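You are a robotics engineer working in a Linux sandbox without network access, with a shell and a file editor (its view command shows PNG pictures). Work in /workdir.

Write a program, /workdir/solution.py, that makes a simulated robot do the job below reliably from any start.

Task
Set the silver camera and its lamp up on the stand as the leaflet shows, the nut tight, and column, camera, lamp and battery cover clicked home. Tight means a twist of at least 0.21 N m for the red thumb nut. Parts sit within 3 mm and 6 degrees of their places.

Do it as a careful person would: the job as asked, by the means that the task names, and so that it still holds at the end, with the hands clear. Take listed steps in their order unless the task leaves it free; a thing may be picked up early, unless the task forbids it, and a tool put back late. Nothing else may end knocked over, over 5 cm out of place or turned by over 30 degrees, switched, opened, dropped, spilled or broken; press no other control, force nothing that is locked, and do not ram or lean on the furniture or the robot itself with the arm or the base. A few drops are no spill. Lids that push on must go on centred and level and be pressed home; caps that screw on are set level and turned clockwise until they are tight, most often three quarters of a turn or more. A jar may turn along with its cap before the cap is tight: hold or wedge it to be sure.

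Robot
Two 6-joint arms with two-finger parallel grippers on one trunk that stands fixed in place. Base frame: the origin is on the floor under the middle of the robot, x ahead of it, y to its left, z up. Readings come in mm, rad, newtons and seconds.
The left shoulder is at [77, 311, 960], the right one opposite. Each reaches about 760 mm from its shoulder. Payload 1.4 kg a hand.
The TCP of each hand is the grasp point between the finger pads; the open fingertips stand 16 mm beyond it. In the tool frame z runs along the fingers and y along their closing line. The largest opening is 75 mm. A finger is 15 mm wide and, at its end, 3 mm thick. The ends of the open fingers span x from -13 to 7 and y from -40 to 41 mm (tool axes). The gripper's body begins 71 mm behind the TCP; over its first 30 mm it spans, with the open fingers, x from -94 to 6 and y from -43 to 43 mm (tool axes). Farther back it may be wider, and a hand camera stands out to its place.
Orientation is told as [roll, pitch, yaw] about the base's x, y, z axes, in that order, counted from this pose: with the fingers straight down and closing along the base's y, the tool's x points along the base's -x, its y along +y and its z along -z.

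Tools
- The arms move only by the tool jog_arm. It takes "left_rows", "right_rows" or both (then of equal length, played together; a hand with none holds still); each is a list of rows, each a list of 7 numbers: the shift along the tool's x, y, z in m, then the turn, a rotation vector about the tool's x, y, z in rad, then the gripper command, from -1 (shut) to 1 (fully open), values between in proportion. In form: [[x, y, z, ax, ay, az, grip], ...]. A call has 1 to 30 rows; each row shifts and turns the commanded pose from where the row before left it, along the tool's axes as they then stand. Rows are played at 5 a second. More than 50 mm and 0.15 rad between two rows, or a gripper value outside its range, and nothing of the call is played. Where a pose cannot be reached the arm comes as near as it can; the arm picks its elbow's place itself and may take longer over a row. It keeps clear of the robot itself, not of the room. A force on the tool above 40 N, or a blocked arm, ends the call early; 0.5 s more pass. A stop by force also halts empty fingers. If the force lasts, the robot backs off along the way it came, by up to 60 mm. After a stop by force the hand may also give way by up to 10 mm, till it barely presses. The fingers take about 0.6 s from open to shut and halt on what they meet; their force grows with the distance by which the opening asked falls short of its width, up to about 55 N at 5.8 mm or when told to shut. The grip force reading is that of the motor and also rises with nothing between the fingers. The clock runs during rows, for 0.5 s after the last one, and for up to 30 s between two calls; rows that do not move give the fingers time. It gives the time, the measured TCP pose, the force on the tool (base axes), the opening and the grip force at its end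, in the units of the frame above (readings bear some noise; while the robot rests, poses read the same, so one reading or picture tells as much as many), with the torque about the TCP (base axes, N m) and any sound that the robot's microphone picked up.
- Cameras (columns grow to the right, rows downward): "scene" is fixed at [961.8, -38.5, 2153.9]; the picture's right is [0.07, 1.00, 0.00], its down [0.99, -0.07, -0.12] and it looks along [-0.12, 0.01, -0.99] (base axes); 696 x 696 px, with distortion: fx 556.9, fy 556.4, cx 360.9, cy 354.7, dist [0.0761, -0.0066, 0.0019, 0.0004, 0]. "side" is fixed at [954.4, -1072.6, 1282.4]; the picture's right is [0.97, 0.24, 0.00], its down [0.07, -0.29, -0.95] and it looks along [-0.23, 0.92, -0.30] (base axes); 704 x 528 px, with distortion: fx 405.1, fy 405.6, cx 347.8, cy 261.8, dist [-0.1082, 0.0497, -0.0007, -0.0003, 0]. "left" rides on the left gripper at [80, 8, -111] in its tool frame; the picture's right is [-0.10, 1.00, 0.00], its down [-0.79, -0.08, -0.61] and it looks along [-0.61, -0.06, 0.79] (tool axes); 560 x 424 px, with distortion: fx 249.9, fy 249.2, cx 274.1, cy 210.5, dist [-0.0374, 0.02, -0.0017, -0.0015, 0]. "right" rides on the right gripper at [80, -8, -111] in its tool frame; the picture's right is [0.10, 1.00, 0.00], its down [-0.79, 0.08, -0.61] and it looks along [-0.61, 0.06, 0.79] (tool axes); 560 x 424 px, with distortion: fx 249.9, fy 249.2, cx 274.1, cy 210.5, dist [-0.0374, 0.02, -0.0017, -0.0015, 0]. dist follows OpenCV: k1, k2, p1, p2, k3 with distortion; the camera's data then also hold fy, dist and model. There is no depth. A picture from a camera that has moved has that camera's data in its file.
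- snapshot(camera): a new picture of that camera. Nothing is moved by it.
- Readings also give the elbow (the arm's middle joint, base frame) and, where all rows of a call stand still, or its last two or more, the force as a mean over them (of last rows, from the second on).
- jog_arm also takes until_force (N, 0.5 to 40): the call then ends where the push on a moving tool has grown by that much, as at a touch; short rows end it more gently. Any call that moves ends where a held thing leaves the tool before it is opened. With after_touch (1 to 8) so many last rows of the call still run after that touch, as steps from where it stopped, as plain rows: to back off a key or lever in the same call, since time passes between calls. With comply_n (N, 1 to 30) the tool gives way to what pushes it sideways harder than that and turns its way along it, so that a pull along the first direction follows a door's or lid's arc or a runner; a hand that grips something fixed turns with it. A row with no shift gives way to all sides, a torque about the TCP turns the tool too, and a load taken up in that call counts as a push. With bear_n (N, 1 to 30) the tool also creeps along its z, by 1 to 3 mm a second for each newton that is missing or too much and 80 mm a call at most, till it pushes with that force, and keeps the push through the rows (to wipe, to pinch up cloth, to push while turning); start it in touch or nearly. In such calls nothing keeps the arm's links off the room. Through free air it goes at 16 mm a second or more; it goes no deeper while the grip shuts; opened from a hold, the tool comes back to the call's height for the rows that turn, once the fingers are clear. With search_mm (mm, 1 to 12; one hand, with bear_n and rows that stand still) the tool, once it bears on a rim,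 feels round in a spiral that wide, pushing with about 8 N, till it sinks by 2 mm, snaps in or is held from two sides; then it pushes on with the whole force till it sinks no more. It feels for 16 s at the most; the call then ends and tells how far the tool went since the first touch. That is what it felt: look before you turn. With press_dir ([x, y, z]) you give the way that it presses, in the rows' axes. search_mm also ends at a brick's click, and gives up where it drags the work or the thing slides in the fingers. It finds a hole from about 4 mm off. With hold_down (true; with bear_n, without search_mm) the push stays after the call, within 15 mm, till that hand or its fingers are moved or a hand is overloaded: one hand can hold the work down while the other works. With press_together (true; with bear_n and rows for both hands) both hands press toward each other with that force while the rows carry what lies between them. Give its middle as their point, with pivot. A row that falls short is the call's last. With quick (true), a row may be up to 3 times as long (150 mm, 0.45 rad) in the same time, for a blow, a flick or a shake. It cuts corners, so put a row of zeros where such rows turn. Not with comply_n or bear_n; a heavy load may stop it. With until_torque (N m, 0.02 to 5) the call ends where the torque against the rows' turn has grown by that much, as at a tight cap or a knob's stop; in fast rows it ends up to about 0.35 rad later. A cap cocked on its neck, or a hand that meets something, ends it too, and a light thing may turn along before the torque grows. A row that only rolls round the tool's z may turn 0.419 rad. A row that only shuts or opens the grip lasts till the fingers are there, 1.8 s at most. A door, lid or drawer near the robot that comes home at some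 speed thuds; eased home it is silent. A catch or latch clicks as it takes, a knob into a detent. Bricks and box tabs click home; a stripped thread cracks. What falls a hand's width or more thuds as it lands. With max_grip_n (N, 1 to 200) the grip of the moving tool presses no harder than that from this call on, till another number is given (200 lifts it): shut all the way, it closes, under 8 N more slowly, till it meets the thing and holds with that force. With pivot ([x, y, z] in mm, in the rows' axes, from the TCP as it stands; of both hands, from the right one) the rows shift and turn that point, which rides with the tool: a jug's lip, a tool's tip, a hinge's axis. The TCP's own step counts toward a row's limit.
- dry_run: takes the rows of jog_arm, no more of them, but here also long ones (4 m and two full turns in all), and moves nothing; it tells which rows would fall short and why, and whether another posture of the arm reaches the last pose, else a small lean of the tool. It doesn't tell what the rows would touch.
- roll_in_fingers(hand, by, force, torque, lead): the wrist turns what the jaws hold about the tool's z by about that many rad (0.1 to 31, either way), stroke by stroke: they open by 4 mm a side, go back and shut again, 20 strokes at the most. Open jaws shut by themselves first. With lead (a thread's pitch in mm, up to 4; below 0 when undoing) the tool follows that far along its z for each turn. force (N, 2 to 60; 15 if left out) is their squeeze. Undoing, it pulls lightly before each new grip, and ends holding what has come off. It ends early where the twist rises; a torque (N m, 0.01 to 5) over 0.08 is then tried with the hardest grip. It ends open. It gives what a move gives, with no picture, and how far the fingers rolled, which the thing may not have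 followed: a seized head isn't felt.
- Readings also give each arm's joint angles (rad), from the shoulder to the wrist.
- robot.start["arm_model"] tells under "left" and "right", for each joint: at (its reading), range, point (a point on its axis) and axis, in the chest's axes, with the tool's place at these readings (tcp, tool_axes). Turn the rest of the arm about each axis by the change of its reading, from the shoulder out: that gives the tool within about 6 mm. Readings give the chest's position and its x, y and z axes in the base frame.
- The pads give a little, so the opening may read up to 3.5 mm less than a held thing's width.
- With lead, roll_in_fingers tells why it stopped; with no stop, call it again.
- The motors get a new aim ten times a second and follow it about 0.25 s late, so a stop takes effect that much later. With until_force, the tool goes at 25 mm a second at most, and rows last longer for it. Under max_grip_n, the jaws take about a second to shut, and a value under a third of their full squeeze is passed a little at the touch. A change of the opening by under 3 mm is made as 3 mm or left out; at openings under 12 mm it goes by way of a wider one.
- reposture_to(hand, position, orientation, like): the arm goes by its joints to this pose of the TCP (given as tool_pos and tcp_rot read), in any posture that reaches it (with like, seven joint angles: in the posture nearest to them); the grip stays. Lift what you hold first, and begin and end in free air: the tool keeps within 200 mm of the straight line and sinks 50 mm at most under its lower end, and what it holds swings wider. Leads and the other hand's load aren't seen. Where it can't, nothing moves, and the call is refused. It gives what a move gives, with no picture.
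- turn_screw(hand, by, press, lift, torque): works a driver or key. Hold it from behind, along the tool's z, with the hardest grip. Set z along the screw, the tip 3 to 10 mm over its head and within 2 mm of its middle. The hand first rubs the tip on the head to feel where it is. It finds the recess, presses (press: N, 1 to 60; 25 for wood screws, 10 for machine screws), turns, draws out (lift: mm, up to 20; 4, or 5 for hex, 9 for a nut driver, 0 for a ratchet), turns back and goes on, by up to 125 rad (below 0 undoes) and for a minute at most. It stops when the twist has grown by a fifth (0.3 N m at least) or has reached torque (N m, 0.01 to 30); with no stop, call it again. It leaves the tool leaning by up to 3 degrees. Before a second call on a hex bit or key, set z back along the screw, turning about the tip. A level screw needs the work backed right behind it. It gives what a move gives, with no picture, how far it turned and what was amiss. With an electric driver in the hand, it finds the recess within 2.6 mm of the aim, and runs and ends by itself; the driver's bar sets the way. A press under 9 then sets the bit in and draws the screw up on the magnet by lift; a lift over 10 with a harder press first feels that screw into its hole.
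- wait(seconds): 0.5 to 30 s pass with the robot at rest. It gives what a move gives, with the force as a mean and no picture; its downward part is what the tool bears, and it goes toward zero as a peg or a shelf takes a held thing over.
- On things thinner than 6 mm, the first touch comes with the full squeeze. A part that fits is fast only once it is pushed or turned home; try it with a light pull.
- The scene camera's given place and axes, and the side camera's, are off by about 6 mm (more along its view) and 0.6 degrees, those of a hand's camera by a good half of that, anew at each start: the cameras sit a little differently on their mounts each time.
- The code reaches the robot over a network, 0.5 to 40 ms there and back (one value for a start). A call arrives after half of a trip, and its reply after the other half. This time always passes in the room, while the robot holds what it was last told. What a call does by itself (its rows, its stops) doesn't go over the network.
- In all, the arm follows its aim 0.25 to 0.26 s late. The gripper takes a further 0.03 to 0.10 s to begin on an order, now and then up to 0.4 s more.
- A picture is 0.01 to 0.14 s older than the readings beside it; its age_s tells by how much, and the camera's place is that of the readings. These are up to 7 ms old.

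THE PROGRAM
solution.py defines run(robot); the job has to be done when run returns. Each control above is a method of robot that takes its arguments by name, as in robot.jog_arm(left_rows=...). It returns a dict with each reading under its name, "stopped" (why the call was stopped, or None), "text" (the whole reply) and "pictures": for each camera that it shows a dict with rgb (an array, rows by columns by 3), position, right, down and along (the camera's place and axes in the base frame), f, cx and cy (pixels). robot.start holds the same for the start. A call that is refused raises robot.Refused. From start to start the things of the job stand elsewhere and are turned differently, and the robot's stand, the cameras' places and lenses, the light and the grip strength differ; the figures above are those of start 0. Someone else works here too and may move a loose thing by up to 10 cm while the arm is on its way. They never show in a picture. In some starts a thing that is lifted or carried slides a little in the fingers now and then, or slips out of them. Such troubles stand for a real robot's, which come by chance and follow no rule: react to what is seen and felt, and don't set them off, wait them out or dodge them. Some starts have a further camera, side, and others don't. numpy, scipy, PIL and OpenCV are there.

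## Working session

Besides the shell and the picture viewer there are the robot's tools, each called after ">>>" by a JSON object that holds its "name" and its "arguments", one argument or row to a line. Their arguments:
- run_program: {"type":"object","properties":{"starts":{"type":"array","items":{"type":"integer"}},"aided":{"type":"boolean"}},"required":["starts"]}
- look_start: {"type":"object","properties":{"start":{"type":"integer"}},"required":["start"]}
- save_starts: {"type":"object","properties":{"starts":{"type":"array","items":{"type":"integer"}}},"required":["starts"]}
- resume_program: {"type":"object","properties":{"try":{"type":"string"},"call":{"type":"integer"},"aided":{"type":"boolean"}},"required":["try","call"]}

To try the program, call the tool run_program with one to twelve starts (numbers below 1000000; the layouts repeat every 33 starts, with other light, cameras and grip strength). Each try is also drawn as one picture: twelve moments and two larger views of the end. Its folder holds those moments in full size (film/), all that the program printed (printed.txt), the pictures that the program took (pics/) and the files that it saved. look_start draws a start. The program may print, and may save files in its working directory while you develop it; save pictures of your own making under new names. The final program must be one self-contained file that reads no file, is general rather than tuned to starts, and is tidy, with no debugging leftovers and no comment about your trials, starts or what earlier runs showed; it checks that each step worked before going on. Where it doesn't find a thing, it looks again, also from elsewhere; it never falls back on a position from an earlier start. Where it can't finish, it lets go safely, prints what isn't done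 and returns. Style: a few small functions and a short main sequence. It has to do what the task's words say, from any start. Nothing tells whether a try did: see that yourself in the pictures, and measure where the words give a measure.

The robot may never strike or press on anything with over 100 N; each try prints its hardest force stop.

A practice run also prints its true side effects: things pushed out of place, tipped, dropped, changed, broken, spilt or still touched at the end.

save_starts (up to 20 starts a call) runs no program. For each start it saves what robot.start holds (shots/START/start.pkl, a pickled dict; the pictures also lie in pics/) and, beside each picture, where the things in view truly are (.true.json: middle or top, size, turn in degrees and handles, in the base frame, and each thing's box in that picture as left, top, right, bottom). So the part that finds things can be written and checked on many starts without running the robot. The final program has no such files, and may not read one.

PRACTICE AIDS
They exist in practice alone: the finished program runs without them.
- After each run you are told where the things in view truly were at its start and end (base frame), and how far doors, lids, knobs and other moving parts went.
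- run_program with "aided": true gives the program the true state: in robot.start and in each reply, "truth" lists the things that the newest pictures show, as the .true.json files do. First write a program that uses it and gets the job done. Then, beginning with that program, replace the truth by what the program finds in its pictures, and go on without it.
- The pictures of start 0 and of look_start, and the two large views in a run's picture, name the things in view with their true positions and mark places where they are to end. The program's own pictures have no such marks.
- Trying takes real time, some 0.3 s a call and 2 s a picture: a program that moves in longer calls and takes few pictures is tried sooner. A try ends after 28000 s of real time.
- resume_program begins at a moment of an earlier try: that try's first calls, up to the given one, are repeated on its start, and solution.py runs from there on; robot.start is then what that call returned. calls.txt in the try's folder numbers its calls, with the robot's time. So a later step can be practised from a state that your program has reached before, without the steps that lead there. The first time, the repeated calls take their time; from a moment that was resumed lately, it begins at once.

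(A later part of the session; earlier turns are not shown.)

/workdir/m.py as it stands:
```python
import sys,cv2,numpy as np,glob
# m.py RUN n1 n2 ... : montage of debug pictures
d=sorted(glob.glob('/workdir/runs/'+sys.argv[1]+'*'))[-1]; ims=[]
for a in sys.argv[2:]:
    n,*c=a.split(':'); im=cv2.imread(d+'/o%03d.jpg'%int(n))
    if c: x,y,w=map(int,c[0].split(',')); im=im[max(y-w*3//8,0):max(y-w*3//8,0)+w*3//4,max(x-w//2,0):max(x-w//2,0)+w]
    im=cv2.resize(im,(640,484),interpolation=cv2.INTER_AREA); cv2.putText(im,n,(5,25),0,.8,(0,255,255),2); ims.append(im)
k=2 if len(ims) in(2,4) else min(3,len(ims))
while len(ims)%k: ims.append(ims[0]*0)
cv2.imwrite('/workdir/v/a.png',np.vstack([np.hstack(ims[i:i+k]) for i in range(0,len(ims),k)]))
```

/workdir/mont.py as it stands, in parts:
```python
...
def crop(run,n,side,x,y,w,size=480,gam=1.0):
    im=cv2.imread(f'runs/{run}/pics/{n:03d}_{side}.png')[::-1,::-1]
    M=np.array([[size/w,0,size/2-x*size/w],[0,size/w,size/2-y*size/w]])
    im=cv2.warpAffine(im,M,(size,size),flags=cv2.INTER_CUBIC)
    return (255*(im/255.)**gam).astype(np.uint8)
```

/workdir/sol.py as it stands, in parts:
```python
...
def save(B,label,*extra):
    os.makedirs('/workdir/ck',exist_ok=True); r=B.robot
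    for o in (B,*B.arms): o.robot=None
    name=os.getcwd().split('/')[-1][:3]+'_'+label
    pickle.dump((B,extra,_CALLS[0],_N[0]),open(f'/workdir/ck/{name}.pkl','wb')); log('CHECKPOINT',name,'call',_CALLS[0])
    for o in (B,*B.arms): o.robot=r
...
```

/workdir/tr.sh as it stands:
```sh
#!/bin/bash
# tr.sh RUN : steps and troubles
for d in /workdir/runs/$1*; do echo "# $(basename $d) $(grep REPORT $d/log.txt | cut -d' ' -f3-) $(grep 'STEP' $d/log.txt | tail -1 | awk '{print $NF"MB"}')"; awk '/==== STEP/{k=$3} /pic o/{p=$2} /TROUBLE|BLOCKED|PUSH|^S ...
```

>>> {"name": "run_program", "arguments": {
  "starts": [117,118,119,120,121,122]
}}

```text
start 117: the program ran to its end; ended at 1727 s after 1064 calls; force stops 0; side effects: none; picture: runs/066_start117/film.png
truly, at the start (base frame, mm): photo stand foot middle [540.0, 31.0, 782.0], turned -93.0 degrees; camera bracket middle [381.0, 63.0, 778.0], turned -124.0 degrees; green battery middle [416.0, -297.0, 785.0], turned 76.0 degrees; green battery middle [329.0, -119.0, 767.0], turned -107.0 degrees; amber filter middle [405.0, -130.0, 807.0], turned -90.0 degrees; white diffuser middle [408.0, -220.0, 816.0], turned -90.0 degrees; square column middle [486.0, -115.0, 831.0], turned -90.0 degrees; red thumb nut middle [338.0, 296.0, 768.0], turned -168.0 degrees; silver camera middle [545.0, 225.0, 782.0], turned 136.0 degrees; black photo lamp middle [380.0, 223.0, 784.0], turned -6.0 degrees; blue battery cover middle [351.0, 393.0, 766.0], turned -81.0 degrees; camera parts holder middle [441.0, -175.0, 771.0], turned -90.0 degrees; bracket rest middle [397.0, 36.0, 767.0], turned -100.0 degrees; photo stand leaflet middle [605.0, 528.0, 893.0], turned -48.0 degrees; blue washing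 bowl middle [540.0, -430.0, 801.0], turned 0.0 degrees
truly, at the end (base frame, mm): photo stand foot middle [539.0, 31.0, 782.0], turned -93.0 degrees; camera bracket middle [539.0, 32.0, 891.0], turned -92.0 degrees; green battery middle [538.0, -13.0, 944.0], turned 28.0 degrees; green battery middle [537.0, -44.0, 944.0], turned 121.0 degrees; amber filter middle [518.0, -28.0, 938.0], turned -92.0 degrees; white diffuser middle [509.0, -28.0, 946.0], turned -92.0 degrees; square column middle [539.0, 31.0, 837.0], turned -94.0 degrees; red thumb nut middle [539.0, 31.0, 900.0], turned 155.0 degrees; silver camera middle [534.0, 100.0, 921.0], turned -92.0 degrees; black photo lamp middle [529.0, -28.0, 926.0], turned -92.0 degrees; blue battery cover middle [538.0, -28.0, 968.0], turned -91.0 degrees; camera parts holder middle [441.0, -175.0, 771.0], turned -90.0 degrees; blue washing bowl middle [540.0, -430.0, 801.0], turned 0.0 degrees; photo stand leaflet middle [605.0, 528.0, 893.0], turned -48.0 degrees; bracket rest middle [397.0, 36.0, 767.0], turned -100.0 degrees

start 118: the program ran to its end; ended at 1667 s after 1001 calls; force stops 0; side effects: none; picture: runs/066_start118/film.png
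truly, at the start (base frame, mm): photo stand foot middle [505.0, 39.0, 782.0], turned -92.0 degrees; camera bracket middle [391.0, 60.0, 782.0], turned -90.0 degrees; green battery middle [546.0, -256.0, 785.0], turned 45.0 degrees; green battery middle [348.0, -78.0, 785.0], turned 75.0 degrees; amber filter middle [405.0, -130.0, 807.0], turned -90.0 degrees; white diffuser middle [408.0, -220.0, 816.0], turned -90.0 degrees; square column middle [486.0, -115.0, 831.0], turned -90.0 degrees; red thumb nut middle [339.0, 304.0, 768.0], turned 109.0 degrees; silver camera middle [519.0, 232.0, 782.0], turned 76.0 degrees; black photo lamp middle [420.0, 228.0, 784.0], turned 167.0 degrees; blue battery cover middle [338.0, 192.0, 766.0], turned 103.0 degrees; bracket rest middle [391.0, 60.0, 767.0], turned -90.0 degrees; blue washing bowl middle [540.0, -430.0, 801.0], turned 0.0 degrees; camera parts holder middle [441.0, -175.0, 771.0], turned -90.0 degrees
truly, at the end (base frame, mm): photo stand foot middle [505.0, 39.0, 782.0], turned -92.0 degrees; camera bracket middle [505.0, 39.0, 891.0], turned -90.0 degrees; green battery middle [505.0, -6.0, 944.0], turned 56.0 degrees; green battery middle [505.0, -36.0, 944.0], turned 102.0 degrees; amber filter middle [485.0, -20.0, 938.0], turned -90.0 degrees; white diffuser middle [477.0, -21.0, 946.0], turned -90.0 degrees; square column middle [505.0, 39.0, 837.0], turned -92.0 degrees; red thumb nut middle [505.0, 39.0, 900.0], turned 11.0 degrees; silver camera middle [497.0, 107.0, 921.0], turned -90.0 degrees; black photo lamp middle [496.0, -21.0, 926.0], turned -90.0 degrees; blue battery cover middle [505.0, -21.0, 968.0], turned 90.0 degrees; camera parts holder middle [441.0, -175.0, 771.0], turned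 -90.0 degrees; blue washing bowl middle [540.0, -430.0, 801.0], turned 0.0 degrees; photo stand leaflet middle [605.0, 528.0, 893.0], turned -48.0 degrees; bracket rest middle [391.0, 60.0, 767.0], turned -90.0 degrees
Trouble: the lamp is held awkwardly.
Trouble: the cover has moved.

start 119: the program ran to its end; ended at 4408 s after 1700 calls; force stops 0; side effects: none; picture: runs/066_start119/film.png
truly, at the start (base frame, mm): photo stand foot middle [541.0, -84.0, 782.0], turned -90.0 degrees; camera bracket middle [429.0, -98.0, 782.0], turned -85.0 degrees; green battery middle [504.0, -441.0, 785.0], turned 43.0 degrees; green battery middle [584.0, -198.0, 785.0], turned 98.0 degrees; amber filter middle [432.0, -274.0, 807.0], turned -86.0 degrees; white diffuser middle [441.0, -364.0, 816.0], turned -86.0 degrees; square column middle [512.0, -254.0, 831.0], turned -86.0 degrees; red thumb nut middle [405.0, 36.0, 768.0], turned 7.0 degrees; silver camera middle [624.0, 85.0, 782.0], turned 84.0 degrees; black photo lamp middle [451.0, 116.0, 795.0], turned -81.0 degrees; blue battery cover middle [550.0, 73.0, 766.0], turned -114.0 degrees; photo stand leaflet middle [655.0, 378.0, 893.0], turned -48.0 degrees; camera parts holder middle [471.0, -317.0, 771.0], turned -86.0 degrees; blue washing bowl middle [590.0, -580.0, 801.0], turned 0.0 degrees
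truly, at the end (base frame, mm): photo stand foot middle [541.0, -84.0, 782.0], turned -90.0 degrees; camera bracket middle [541.0, -84.0, 891.0], turned -88.0 degrees; green battery middle [543.0, -159.0, 944.0], turned 78.0 degrees; green battery middle [543.0, -129.0, 944.0], turned -10.0 degrees; amber filter middle [523.0, -145.0, 938.0], turned -88.0 degrees; white diffuser middle [514.0, -145.0, 946.0], turned -88.0 degrees; square column middle [541.0, -84.0, 837.0], turned -90.0 degrees; red thumb nut middle [541.0, -84.0, 900.0], turned -86.0 degrees; silver camera middle [649.0, -6.0, 789.0], turned 23.0 degrees; black photo lamp middle [534.0, -144.0, 926.0], turned -88.0 degrees; blue battery cover middle [543.0, -144.0, 968.0], turned 92.0 degrees; camera parts holder middle [471.0, -317.0, 771.0], turned -86.0 degrees; bracket rest middle [429.0, -98.0, 767.0], turned -85.0 degrees; photo stand leaflet middle [655.0, 378.0, 893.0], turned -48.0 degrees
Trouble: the camera cannot be brought to its place as it lay.
Trouble: the camera cannot be brought to its place as it lay.
Trouble: the camera cannot be brought to its place as it lay.
Trouble: the camera cannot be brought to its place as it lay.
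Trouble: the camera cannot be brought to its place as it lay.
Trouble: the camera cannot be brought to its place as it lay.
Trouble: the camera cannot be brought to its place as it lay.
Trouble: the camera cannot be brought to its place as it lay.
Trouble: the camera cannot be brought to its place as it lay.
Trouble: the camera cannot be brought to its place as it lay.
Trouble: the camera cannot be brought to its place as it lay.
Trouble: the camera cannot be brought to its place as it lay.
GAVE UP at step 10

start 120: the program ran to its end; ended at 1622 s after 979 calls; force stops 0; side effects: none; picture: runs/066_start120/film.png
truly, at the start (base frame, mm): photo stand foot middle [529.0, 49.0, 782.0], turned -89.0 degrees; camera bracket middle [365.0, 34.0, 782.0], turned -115.0 degrees; green battery middle [329.0, -147.0, 785.0], turned -133.0 degrees; green battery middle [546.0, -104.0, 785.0], turned -101.0 degrees; amber filter middle [404.0, -146.0, 807.0], turned -95.0 degrees; white diffuser middle [400.0, -236.0, 816.0], turned -95.0 degrees; square column middle [487.0, -138.0, 831.0], turned -95.0 degrees; red thumb nut middle [339.0, 190.0, 768.0], turned -161.0 degrees; silver camera middle [559.0, 186.0, 782.0], turned -172.0 degrees; black photo lamp middle [410.0, 218.0, 784.0], turned -93.0 degrees; blue battery cover middle [360.0, 310.0, 766.0], turned -114.0 degrees; bracket rest middle [363.0, 44.0, 767.0], turned -89.0 degrees; blue washing bowl middle [540.0, -430.0, 801.0], turned 0.0 degrees; camera parts holder middle [437.0, -194.0, 771.0], turned -95.0 degrees; photo stand leaflet middle [605.0, 528.0, 893.0], turned -48.0 degrees
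truly, at the end (base frame, mm): photo stand foot middle [529.0, 49.0, 782.0], turned -89.0 degrees; camera bracket middle [529.0, 50.0, 891.0], turned -88.0 degrees; green battery middle [531.0, -26.0, 944.0], turned 161.0 degrees; green battery middle [531.0, 4.0, 944.0], turned -142.0 degrees; amber filter middle [511.0, -11.0, 938.0], turned -88.0 degrees; white diffuser middle [504.0, -11.0, 946.0], turned -88.0 degrees; square column middle [529.0, 49.0, 837.0], turned -90.0 degrees; red thumb nut middle [529.0, 49.0, 900.0], turned -169.0 degrees; silver camera middle [519.0, 117.0, 921.0], turned -88.0 degrees; black photo lamp middle [522.0, -11.0, 926.0], turned -88.0 degrees; blue battery cover middle [531.0, -10.0, 968.0], turned -88.0 degrees; camera parts holder middle [437.0, -194.0, 771.0], turned -95.0 degrees; blue washing bowl middle [540.0, -430.0, 801.0], turned 0.0 degrees; photo stand leaflet middle [605.0, 528.0, 893.0], turned -48.0 degrees; bracket rest middle [363.0, 44.0, 767.0], turned -89.0 degrees
Trouble: the camera is not seen where it was.

start 121: the program ran to its end; ended at 1671 s after 976 calls; force stops 0; side effects: none; picture: runs/066_start121/film.png
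truly, at the start (base frame, mm): photo stand foot middle [403.0, -15.0, 782.0], turned -98.0 degrees; camera bracket middle [278.0, 28.0, 782.0], turned -96.0 degrees; green battery middle [246.0, -100.0, 785.0], turned -129.0 degrees; green battery middle [461.0, -183.0, 785.0], turned 12.0 degrees; amber filter middle [289.0, -186.0, 807.0], turned -97.0 degrees; white diffuser middle [281.0, -276.0, 816.0], turned -97.0 degrees; square column middle [372.0, -182.0, 831.0], turned -97.0 degrees; red thumb nut middle [356.0, 118.0, 768.0], turned -49.0 degrees; silver camera middle [453.0, 187.0, 790.0], turned -82.0 degrees; black photo lamp middle [263.0, 186.0, 795.0], turned -96.0 degrees; blue battery cover middle [251.0, 292.0, 766.0], turned -91.0 degrees; camera parts holder middle [319.0, -236.0, 771.0], turned -97.0 degrees; bracket rest middle [278.0, 28.0, 767.0], turned -96.0 degrees; glass cake dome middle [670.0, -130.0, 862.0], turned 0.0 degrees; side plate middle [660.0, 190.0, 789.0], turned -25.0 degrees; side plate middle [660.0, 190.0, 782.0], turned 2.0 degrees
truly, at the end (base frame, mm): photo stand foot middle [403.0, -15.0, 782.0], turned -99.0 degrees; camera bracket middle [403.0, -15.0, 891.0], turned -97.0 degrees; green battery middle [395.0, -90.0, 944.0], turned 160.0 degrees; green battery middle [398.0, -60.0, 944.0], turned 37.0 degrees; amber filter middle [377.0, -73.0, 938.0], turned 84.0 degrees; white diffuser middle [368.0, -71.0, 946.0], turned -97.0 degrees; square column middle [403.0, -15.0, 837.0], turned -99.0 degrees; red thumb nut middle [403.0, -15.0, 900.0], turned -12.0 degrees; silver camera middle [404.0, 54.0, 921.0], turned -98.0 degrees; black photo lamp middle [387.0, -74.0, 926.0], turned -96.0 degrees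; blue battery cover middle [396.0, -75.0, 968.0], turned -97.0 degrees; camera parts holder middle [319.0, -236.0, 771.0], turned -97.0 degrees; blue washing bowl middle [440.0, -480.0, 801.0], turned 0.0 degrees; photo stand leaflet middle [505.0, 478.0, 893.0], turned -48.0 degrees; bracket rest middle [278.0, 28.0, 767.0], turned -96.0 degrees

start 122: the program ran to its end; ended at 1740 s after 1041 calls; force stops 0; side effects: none; picture: runs/066_start122/film.png
truly, at the start (base frame, mm): photo stand foot middle [529.0, -6.0, 782.0], turned -87.0 degrees; camera bracket middle [404.0, 60.0, 782.0], turned -95.0 degrees; green battery middle [438.0, -68.0, 785.0], turned 130.0 degrees; green battery middle [567.0, -242.0, 785.0], turned 34.0 degrees; amber filter middle [381.0, -183.0, 807.0], turned -81.0 degrees; white diffuser middle [398.0, -271.0, 816.0], turned -81.0 degrees; square column middle [459.0, -155.0, 831.0], turned -81.0 degrees; red thumb nut middle [487.0, 144.0, 768.0], turned 84.0 degrees; silver camera middle [575.0, 207.0, 790.0], turned -87.0 degrees; black photo lamp middle [459.0, 239.0, 795.0], turned -90.0 degrees; blue battery cover middle [360.0, 283.0, 766.0], turned 90.0 degrees; blue washing bowl middle [540.0, -480.0, 801.0], turned 0.0 degrees; camera parts holder middle [424.0, -222.0, 771.0], turned -81.0 degrees; photo stand leaflet middle [605.0, 478.0, 893.0], turned -48.0 degrees
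truly, at the end (base frame, mm): photo stand foot middle [529.0, -6.0, 782.0], turned -87.0 degrees; camera bracket middle [529.0, -6.0, 891.0], turned -85.0 degrees; green battery middle [532.0, -51.0, 944.0], turned 150.0 degrees; green battery middle [534.0, -81.0, 944.0], turned 106.0 degrees; amber filter middle [514.0, -67.0, 938.0], turned -85.0 degrees; white diffuser middle [506.0, -68.0, 946.0], turned -85.0 degrees; square column middle [529.0, -6.0, 837.0], turned -87.0 degrees; red thumb nut middle [529.0, -6.0, 900.0], turned 20.0 degrees; silver camera middle [516.0, 61.0, 921.0], turned -86.0 degrees; black photo lamp middle [524.0, -66.0, 926.0], turned -85.0 degrees; blue battery cover middle [533.0, -66.0, 968.0], turned -85.0 degrees; camera parts holder middle [424.0, -221.0, 771.0], turned -81.0 degrees; blue washing bowl middle [540.0, -480.0, 801.0], turned 0.0 degrees; bracket rest middle [397.0, 70.0, 767.0], turned -89.0 degrees; photo stand leaflet middle [605.0, 478.0, 893.0], turned -48.0 degrees
Trouble: the lamp has left the fingers.
Trouble: the cover has slid in the fingers.
Trouble: the cover has slid in the fingers.
```

```bash
cd /workdir && N=22 ./tr.sh 066 | cut -c1-150; grep "ROUTE camera\|judge camera\|found camera\|gripped camera\|STEP" runs/066_start119/log.txt | sed 's/^ *//' | cut -c1-100 | head -60
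```

```text
# 066_start117 off [22. 10.] bracket(4,6) battery(1,179) calls 43 pics 9 604MB
  s10 o156 END call 1064 04:14:48
# 066_start118 off [-17.  11.] calls 45 pics 9 588MB
  s4 o067 lamp is held awkwardly call 540
  s5 o083 STOP None ["right hand out of reach, approached as far as the arm can: row 20 (row 20: the
  s7 o103 STOP None ["right hand out of reach, approached as far as the arm can: row 29 (row 29: the
  s7 o105 STOP None ["right hand out of reach, approached as far as the arm can: row 1 (row 1: the a
  s7 o105 cover has moved call 724
  s7 o107 STOP None ["left hand out of reach, approached as far as the arm can: row 28 (row 28: the 
  s7 o108 STOP None ["left hand out of reach, approached as far as the arm can: row 1 (row 1: the ar
  s7 o108 STOP None ["left hand out of reach, approached as far as the arm can: row 1 (row 1: the ar
  s7 o108 STOP None ["left hand out of reach, approached as far as the arm can: row 1 (row 1: the ar
  s7 o109 STOP None ["left hand out of reach, approached as far as the arm can: row 1 (row 1: the ar
  s7 o109 STOP None ["left hand out of reach, approached as far as the arm can: row 1 (row 1: the ar
  s10 o155 END call 1001 04:14:28
# 066_start119 off [-10. -22.] battery(5,0) calls 45 pics 10 732MB
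  s10 o147 PUSH camera [('-2.4', [49.0, -2.0, 0.0]), ('-2.3', [-2.0, -49.0, 0.0]), ('-2.0', [49.0, -2
  s10 o149 camera cannot be brought to its place as it lay call 1019
  s10 o163 PUSH camera []
  s10 o163 camera cannot be brought to its place as it lay call 1068
  s10 o181 PUSH camera []
  s10 o181 camera cannot be brought to its place as it lay call 1136
  s10 o195 PUSH camera []
  s10 o195 camera cannot be brought to its place as it lay call 1186
  s10 o209 PUSH camera []
  s10 o209 camera cannot be brought to its place as it lay call 1236
  s10 o216 PUSH camera [('-1.8', [43.0, -24.0, 0.0]), ('-1.7', [-24.0, -43.0, 0.0]), ('-1.5', [-24.0,
  s10 o218 camera cannot be brought to its place as it lay call 1276
  s10 o233 PUSH camera []
  s10 o233 camera cannot be brought to its place as it lay call 1340
  s10 o247 PUSH camera []
  s10 o247 camera cannot be brought to its place as it lay call 1401
  s10 o262 PUSH camera [('2.3', [26.0, -41.0, 0.0])]
  s10 o264 camera cannot be brought to its place as it lay call 1483
  s10 o281 PUSH camera []
  s10 o281 camera cannot be brought to its place as it lay call 1549
  s10 o297 PUSH camera []
  s10 o297 camera cannot be brought to its place as it lay call 1620
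# 066_start120 off [-0. 15.] holder(5,1) cover(5,0) battery(6,1) filter(5,2) diffuser(6,1) calls 44 pics 9 750MB
  s-1 o011 camera is not seen where it was call 49
  s4 o075 BLOCKED [1.1 4.6 -26.6 0.9 -0.1 -0.1] [-3.9 -1.3 -4.3]
  s10 o149 END call 979 04:14:03
# 066_start121 off [ 16. -20.] calls 69 pics 15 683MB
  s10 o148 END call 976 04:16:18
# 066_start122 off [ -3. -22.] calls 37 pics 9 675MB
  s4 o070 lamp has left the fingers call 560
  s7 o114 cover has slid in the fingers call 763
  s7 o121 cover has slid in the fingers call 795
  s10 o166 END call 1041 04:16:03
found camera 0.53 [604.0 111.3 788.7]
judge camera 4 best 0 455/0.70 347/0.66 120/0.39 [604.5 111.2 788.7]
==== STEP -1 call 45 03:59:29 MB 732
==== STEP 0 call 79 04:00:30 MB 732
==== STEP 1 call 129 04:01:17 MB 732
==== STEP 2 call 186 04:02:15 MB 732
==== STEP 3 call 235 04:03:05 MB 732
==== STEP 4 call 585 04:07:43 MB 732
==== STEP 5 call 631 04:08:28 MB 732
==== STEP 6 call 682 04:09:17 MB 732
==== STEP 7 call 736 04:10:03 MB 732
==== STEP 8 call 831 04:11:38 MB 732
found camera 0.41 [582.0 80.9 760.0]
judge camera 4 best 0 240/0.47 143/0.34 71/0.29 [581.4 81.9 760.0]
==== STEP 9 call 913 04:13:17 MB 732
==== STEP 10 call 1007 04:14:40 MB 732
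ROUTE camera 0.00
ROUTE camera 0.00
found camera 0.39 [606.2 71.5 760.0]
judge camera 4 best 0 238/0.46 101/0.31 31/0.27 [606.8 71.0 760.0]
found camera 0.43 [730.2 195.8 789.0] again
judge camera 4 best 6 3/0.26 -1/0.25 -7/0.23 [723.6 247.2 788.8]
found camera 0.41 [730.1 193.0 789.1] again
judge camera 4 best 3 44/0.33 39/0.32 35/0.32 [682.8 216.5 788.6]
found camera 0.43 [730.2 194.4 789.1] again
judge camera 4 best 8 61/0.35 37/0.31 30/0.28 [686.4 221.6 788.7]
found camera 0.43 [730.2 194.4 789.1] again
judge camera 4 best 8 61/0.35 37/0.31 30/0.28 [686.4 221.6 788.7]
found camera 0.43 [730.2 194.4 789.1] again
judge camera 4 best 8 61/0.35 37/0.31 30/0.28 [686.4 221.6 788.7]
judge camera 4 best 0 276/0.49 41/0.27 -6/0.24 [606.8 71.0 760.0]
judge camera 4 best 4 38/0.32 32/0.32 26/0.29 [686.7 212.3 788.6]
judge camera 0 best 0 0/0.00 [682.8 216.5 788.6]
judge camera 0 best 0 0/0.00 [686.4 221.6 788.7]
judge camera 0 best 0 0/0.00 [686.4 221.6 788.7]
judge camera 0 best 0 0/0.00 [686.4 221.6 788.7]
ROUTE camera 0.00
ROUTE camera 0.00
found camera 0.38 [606.0 71.8 760.0]
judge camera 4 best 0 237/0.45 93/0.31 37/0.27 [606.4 71.1 760.1]
found camera 0.47 [721.3 248.2 788.9] again
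judge camera 4 best 6 18/0.30 18/0.29 13/0.28 [730.1 243.7 788.6]
found camera 0.38 [244.6 -4.7 788.7] again
judge camera 4 best 0 -165/0.05 [243.7 -4.5 788.7]
found camera 0.37 [695.4 193.0 789.0] again
judge camera 4 best 1 24/0.30 21/0.28 5/0.26 [692.1 211.9 788.8]
found camera 0.37 [695.4 193.0 789.0] again
judge camera 4 best 1 45/0.33 17/0.28 14/0.27 [683.8 220.8 788.8]
found camera 0.37 [695.4 193.0 789.0] again
judge camera 4 best 1 45/0.33 17/0.28 14/0.27 [683.8 220.8 788.8]
judge camera 4 best 0 237/0.45 93/0.31 37/0.27 [606.4 71.1 760.1]
judge camera 4 best 10 52/0.32 42/0.31 34/0.30 [692.9 246.0 760.0]
judge camera 4 best 0 -165/0.05 [243.7 -4.5 788.7]
judge camera 0 best 0 0/0.00 [692.1 211.9 788.8]
judge camera 0 best 0 0/0.00 [683.8 220.8 788.8]
judge camera 0 best 0 0/0.00 [683.8 220.8 788.8]
ROUTE camera 0.00
ROUTE camera 0.00
found camera 0.38 [606.1 71.9 760.0]
judge camera 4 best 0 239/0.46 103/0.32 38/0.27 [606.4 71.0 760.1]
```

```bash
cd /workdir && awk '/STEP -1/{p=1} /STEP 0/{exit} p' runs/066_start119/log.txt | grep -v " go \|settled\|group" | sed 's/-0\.0/0/g; s/^ *//' | head -20 | cut -c1-110; grep -n "camera\|STEP" runs/066_start119/log.txt | sed -n '3,60p' | awk '{print}' | grep -v "STEP [0-3] " | cut -c1-90 | head -40
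```

```text
==== STEP -1 call 45 03:59:29 MB 732
pic o011 call 49
pic o012 call 52
at grip 14 [-0.6 0.4 0.2 -0.8 0.0 0.2] [0.8 -0.3 0.4]
[57] jog_arm ['stopped in row 5 (left hand): the held thing left the tool; the commanded pose is now the measu
STOP stopped in row 5 (left hand): the held thing left the tool; the commanded pose is now the measured one []
gripped cover 57.2 53.2 [-0.8 -0.2 -0.6]
fit cover True q 0.75 n 113 s 0.8 [-0.1 0.8 0.4 -1.0 0.3 0.3]
pic o013 call 60
SLID cover 4 0.20 -> 0.77 [0.1 0.7 -1.5 1.8 -0.2 0.1]
fit cover True q 0.77 n 113 s 0.6 [0.1 0.7 -1.5 1.8 -0.2 0.1]
fit holder False q 0.15 n 15 s 0.1 [001 -0.105 0.008 003 018 082]
pic o014 call 63
found cover 0.86 [542.8 182.2 760.0]
pic o015 call 76
fit column True q 0.64 n 34 s 0.3 [-0.1 -0.1 0.0 -0.6 -0.1 0.1]
fit diffuser True q 0.41 n 33 s 0.3 [0.2 0.4 0.0 -0.7 0.1 0.2]
fit filter True q 0.58 n 22 s 0.3 [-0.1 0 0.0 0.2 0.1 -0.3]
pic o016 call 79
judge cover 2 best 1 77/0.70 76/0.70 [543.2 181.7 760.0]
52:   group camera q 0.67 n 572 s 1.9 [1.5 0.3 -0.9 0.7 0.1 -0.2]
54:   judge camera 4 best 0 455/0.70 347/0.66 120/0.39 [604.5 111.2 788.7]
57:==== STEP -1 call 45 03:59:29 MB 732
79:   group camera q 0.68 n 560 s 0.8 [-0.2 -1.0 0.8 -0.1 -0.4 0.1]
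170:   fit camera False q 0.34 n 10 s 0.0 [-0.000 0.009 0.009 -0.001 0.001 -0.001]
188:   group camera q 0.65 n 462 s 1.1 [0.248 0.231 -0.116 -0.013 0.015 0.002]
200:   group camera q 0.66 n 482 s 0.9 [-0.0 0.3 0.1 0.1 -0.1 0.0]
223:   group camera q 0.63 n 625 s 1.8 [0.5 0.6 -0.8 0.3 0.0 0.1]
459:==== STEP 4 call 585 04:07:43 MB 732
543:==== STEP 5 call 631 04:08:28 MB 732
628:==== STEP 6 call 682 04:09:17 MB 732
722:==== STEP 7 call 736 04:10:03 MB 732
726:   group camera q 0.17 n 669 s 1.0 [0.7 0.1 1.0 -0.1 0.2 -0.0]
727:   fit camera False q 0.04 n 556 s 1.0 [-0.3 0.9 1.0 -0.2 0.0 -0.1]
728:   DOUBT camera
852:==== STEP 8 call 831 04:11:38 MB 732
856:   found camera 0.41 [582.0 80.9 760.0]
858:   group camera q 0.57 n 287 s 2.4 [0.4 1.1 1.7 -0.5 0.5 2.4]
862:   group camera q 0.57 n 366 s 1.9 [2.0 -1.7 0.6 -0.4 -0.3 -0.4]
868:   group camera q 0.50 n 634 s 0.8 [0.1 -0.9 0.2 -0.2 -0.1 -0.1]
877:   group camera q 0.48 n 558 s 0.6 [0.1 -0.7 0.4 -0.1 -0.0 0.0]
880:   judge camera 4 best 0 240/0.47 143/0.34 71/0.29 [581.4 81.9 760.0]
918:   fit camera False q 0.03 n 17 s 0.1 [-0.072 0.048 0.001 0.002 0.003 -0.009]
934:   fit camera False q 0.04 n 16 s 0.1 [-0.106 0.072 0.004 0.004 0.004 -0.014]
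975:   fit camera True q 0.50 n 159 s 2.3 [-1.5 1.1 -0.5 0.1 0.3 0.1]
983:==== STEP 9 call 913 04:13:17 MB 732
1085:   fit camera False q 0.19 n 23 s 0.2 [-0.073 0.021 -0.033 0.001 0.015 0.001]
1107:   fit camera False q 0.16 n 21 s 0.1 [-0.059 0.022 -0.026 0.002 0.013 0.001]
1139:==== STEP 10 call 1007 04:14:40 MB 732
1140:ROUTE camera 0.00
1141:ROUTE camera 0.00
1142:PUSH camera [('-2.4', [49.0, -2.0, 0.0]), ('-2.3', [-2.0, -49.0, 0.0]), ('-2.0', [49.
1145:   group camera q 0.54 n 594 s 0.9 [-0.170 -0.060 0.019 -0.229 -0.060 0.050]
1146:   fit camera True q 0.48 n 282 s 2.2 [-1.8 0.9 0.2 0.1 0.3 -0.1]
1156:TROUBLE the camera cannot be brought to its place as it lay call 1019
1159:   found camera 0.39 [606.2 71.5 760.0]
1161:   group camera q 0.43 n 405 s 2.0 [-0.8 -0.2 1.6 -0.6 0.4 1.7]
1164:   group camera q 0.53 n 357 s 2.0 [0.4 -2.3 0.3 -0.5 -0.3 -0.7]
1168:   group camera q 0.54 n 373 s 1.2 [0.9 -0.9 0.5 0.0 -0.1 -0.3]
1180:   group camera q 0.55 n 363 s 1.6 [1.8 -0.3 0.1 -0.1 -0.2 -0.0]
```

View /workdir/runs/066_start119/film.png

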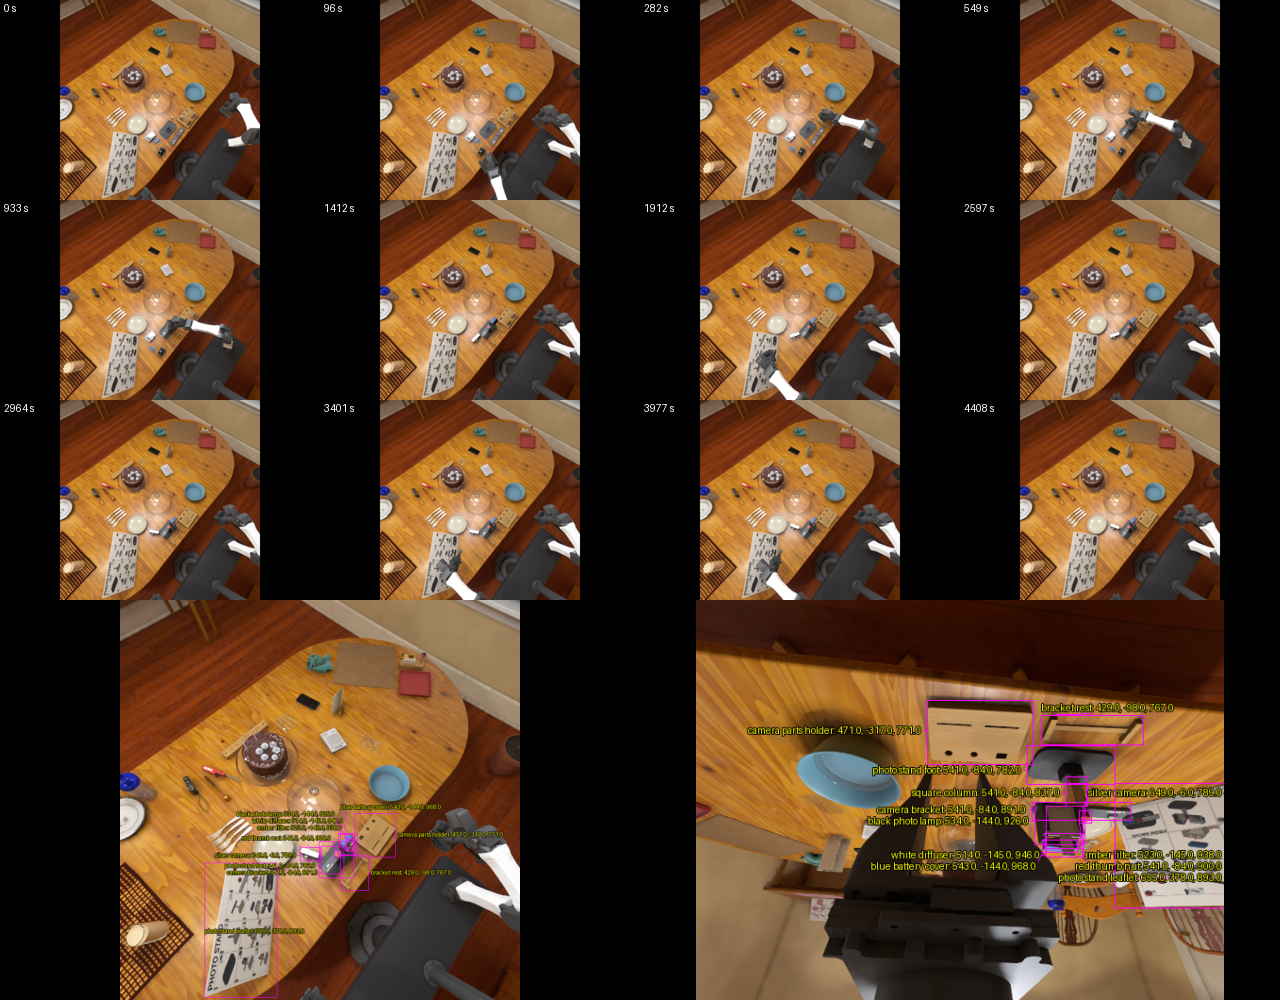

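```bash
cd /workdir && L=runs/066_start119/log.txt; sed -n '722,735p' $L | grep "pic\|ROUTE"; sed -n '459,722p' $L | grep "pic\|watch\|ROUTE\|STEP\|STOP\|\[[0-9]*\] " | cut -c1-80 | tr '\n' ';' | sed 's/  pic//g; s/ call /@/g'; echo; sed -n '856,882p' $L | grep pic | tr '\n' ' '; rm -f v/a.png; python - <<'E'
from PIL import Image
import glob
fs=sorted(glob.glob('/workdir/runs/066_start119/film/*'))
print(fs)
im=Image.new('RGB',(4*480,480))
for i,k in enumerate((0,4,5,6)):
    a=Image.open(fs[k]).convert('RGB'); s=a.size[0]/200
    im.paste(a.crop((int(70*s),int(105*s),int(130*s),int(165*s))).resize((480,480),Image.BICUBIC),(i*480,0))
im.save('/workdir/v/a.png')
E
```

```text
ROUTE cover 3.02 left 58.0 [0.0 0.0 11.3] [0.0 0.1 -1.0] right 26.0 [-5.0 0.0 9.3] [-0.4 0.0 0.9] left 58.0 [0.0 -4.0 12.8] [0.0 -1.0 0.0]
  pic o102 call 742
  pic o103 call 746
==== STEP 4@585 04:07:43 MB 732;ROUTE lamp 1.32 right 69.5 [0.0 6.0 58.0] [0.0 0.7 -0.7]; o072@590; o073@592; o074@602; o075@606;  watch 133 seen 0.92 across 0.99 [-60.5 244.6 21.1]; o076@609; o077@610; o078@619; o079@620;  [626] jog_arm ['heard: snap']; o080@630; o081@631;==== STEP 5@631 04:08:28 MB 732;ROUTE battery 1.21 right 14 [0.0 0.0 39.0] [0.6 0.1 -0.8]; o082@637; o083@639; o084@645; o085@648;  watch 349 seen 1.00 across 0.99 [-126.5 129.8 -28.4]; o086@652; o087@653; o088@670; o089@671; o090@681; o091@682;==== STEP 6@682 04:09:17 MB 732;ROUTE battery 2.15 right 14 [-1.0 -2.8 39.0] [0.2 0.6 -0.8]; o092@690; o093@693; o094@699; o095@704;  watch 28 seen 1.00 across 1.00 [-38.4 219.9 -40.5]; o096@707; o097@708; o098@719; o099@720; o100@735; o101@736;==== STEP 7@736 04:10:03 MB 732;
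  pic o120 call 840   pic o121 call 845   pic o122 call 850   pic o123 call 854 ['/workdir/runs/066_start119/film/00_0s.png', '/workdir/runs/066_start119/film/01_96s.png', '/workdir/runs/066_start119/film/02_282s.png', '/workdir/runs/066_start119/film/03_549s.png', '/workdir/runs/066_start119/film/04_933s.png', '/workdir/runs/066_start119/film/05_1412s.png', '/workdir/runs/066_start119/film/06_1912s.png', '/workdir/runs/066_start119/film/07_2597s.png', '/workdir/runs/066_start119/film/08_2964s.png', '/workdir/runs/066_start119/film/09_3401s.png', '/workdir/runs/066_start119/film/10_3977s.png', '/workdir/runs/066_start119/film/11_4408s.png']
```

View /workdir/v/a.png

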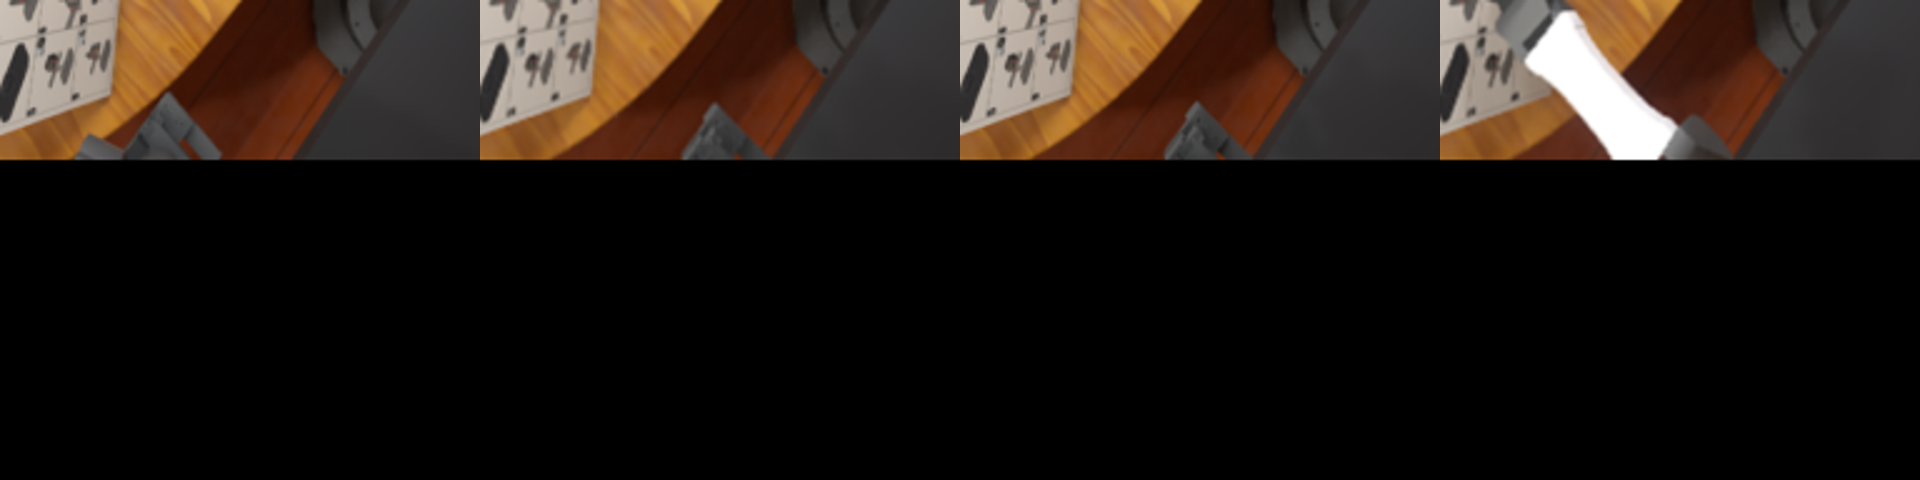

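```bash
cd /workdir && rm -f v/a.png && python m.py 066_start119 16 72 96 102 122 123
```

```text
(no output)
```

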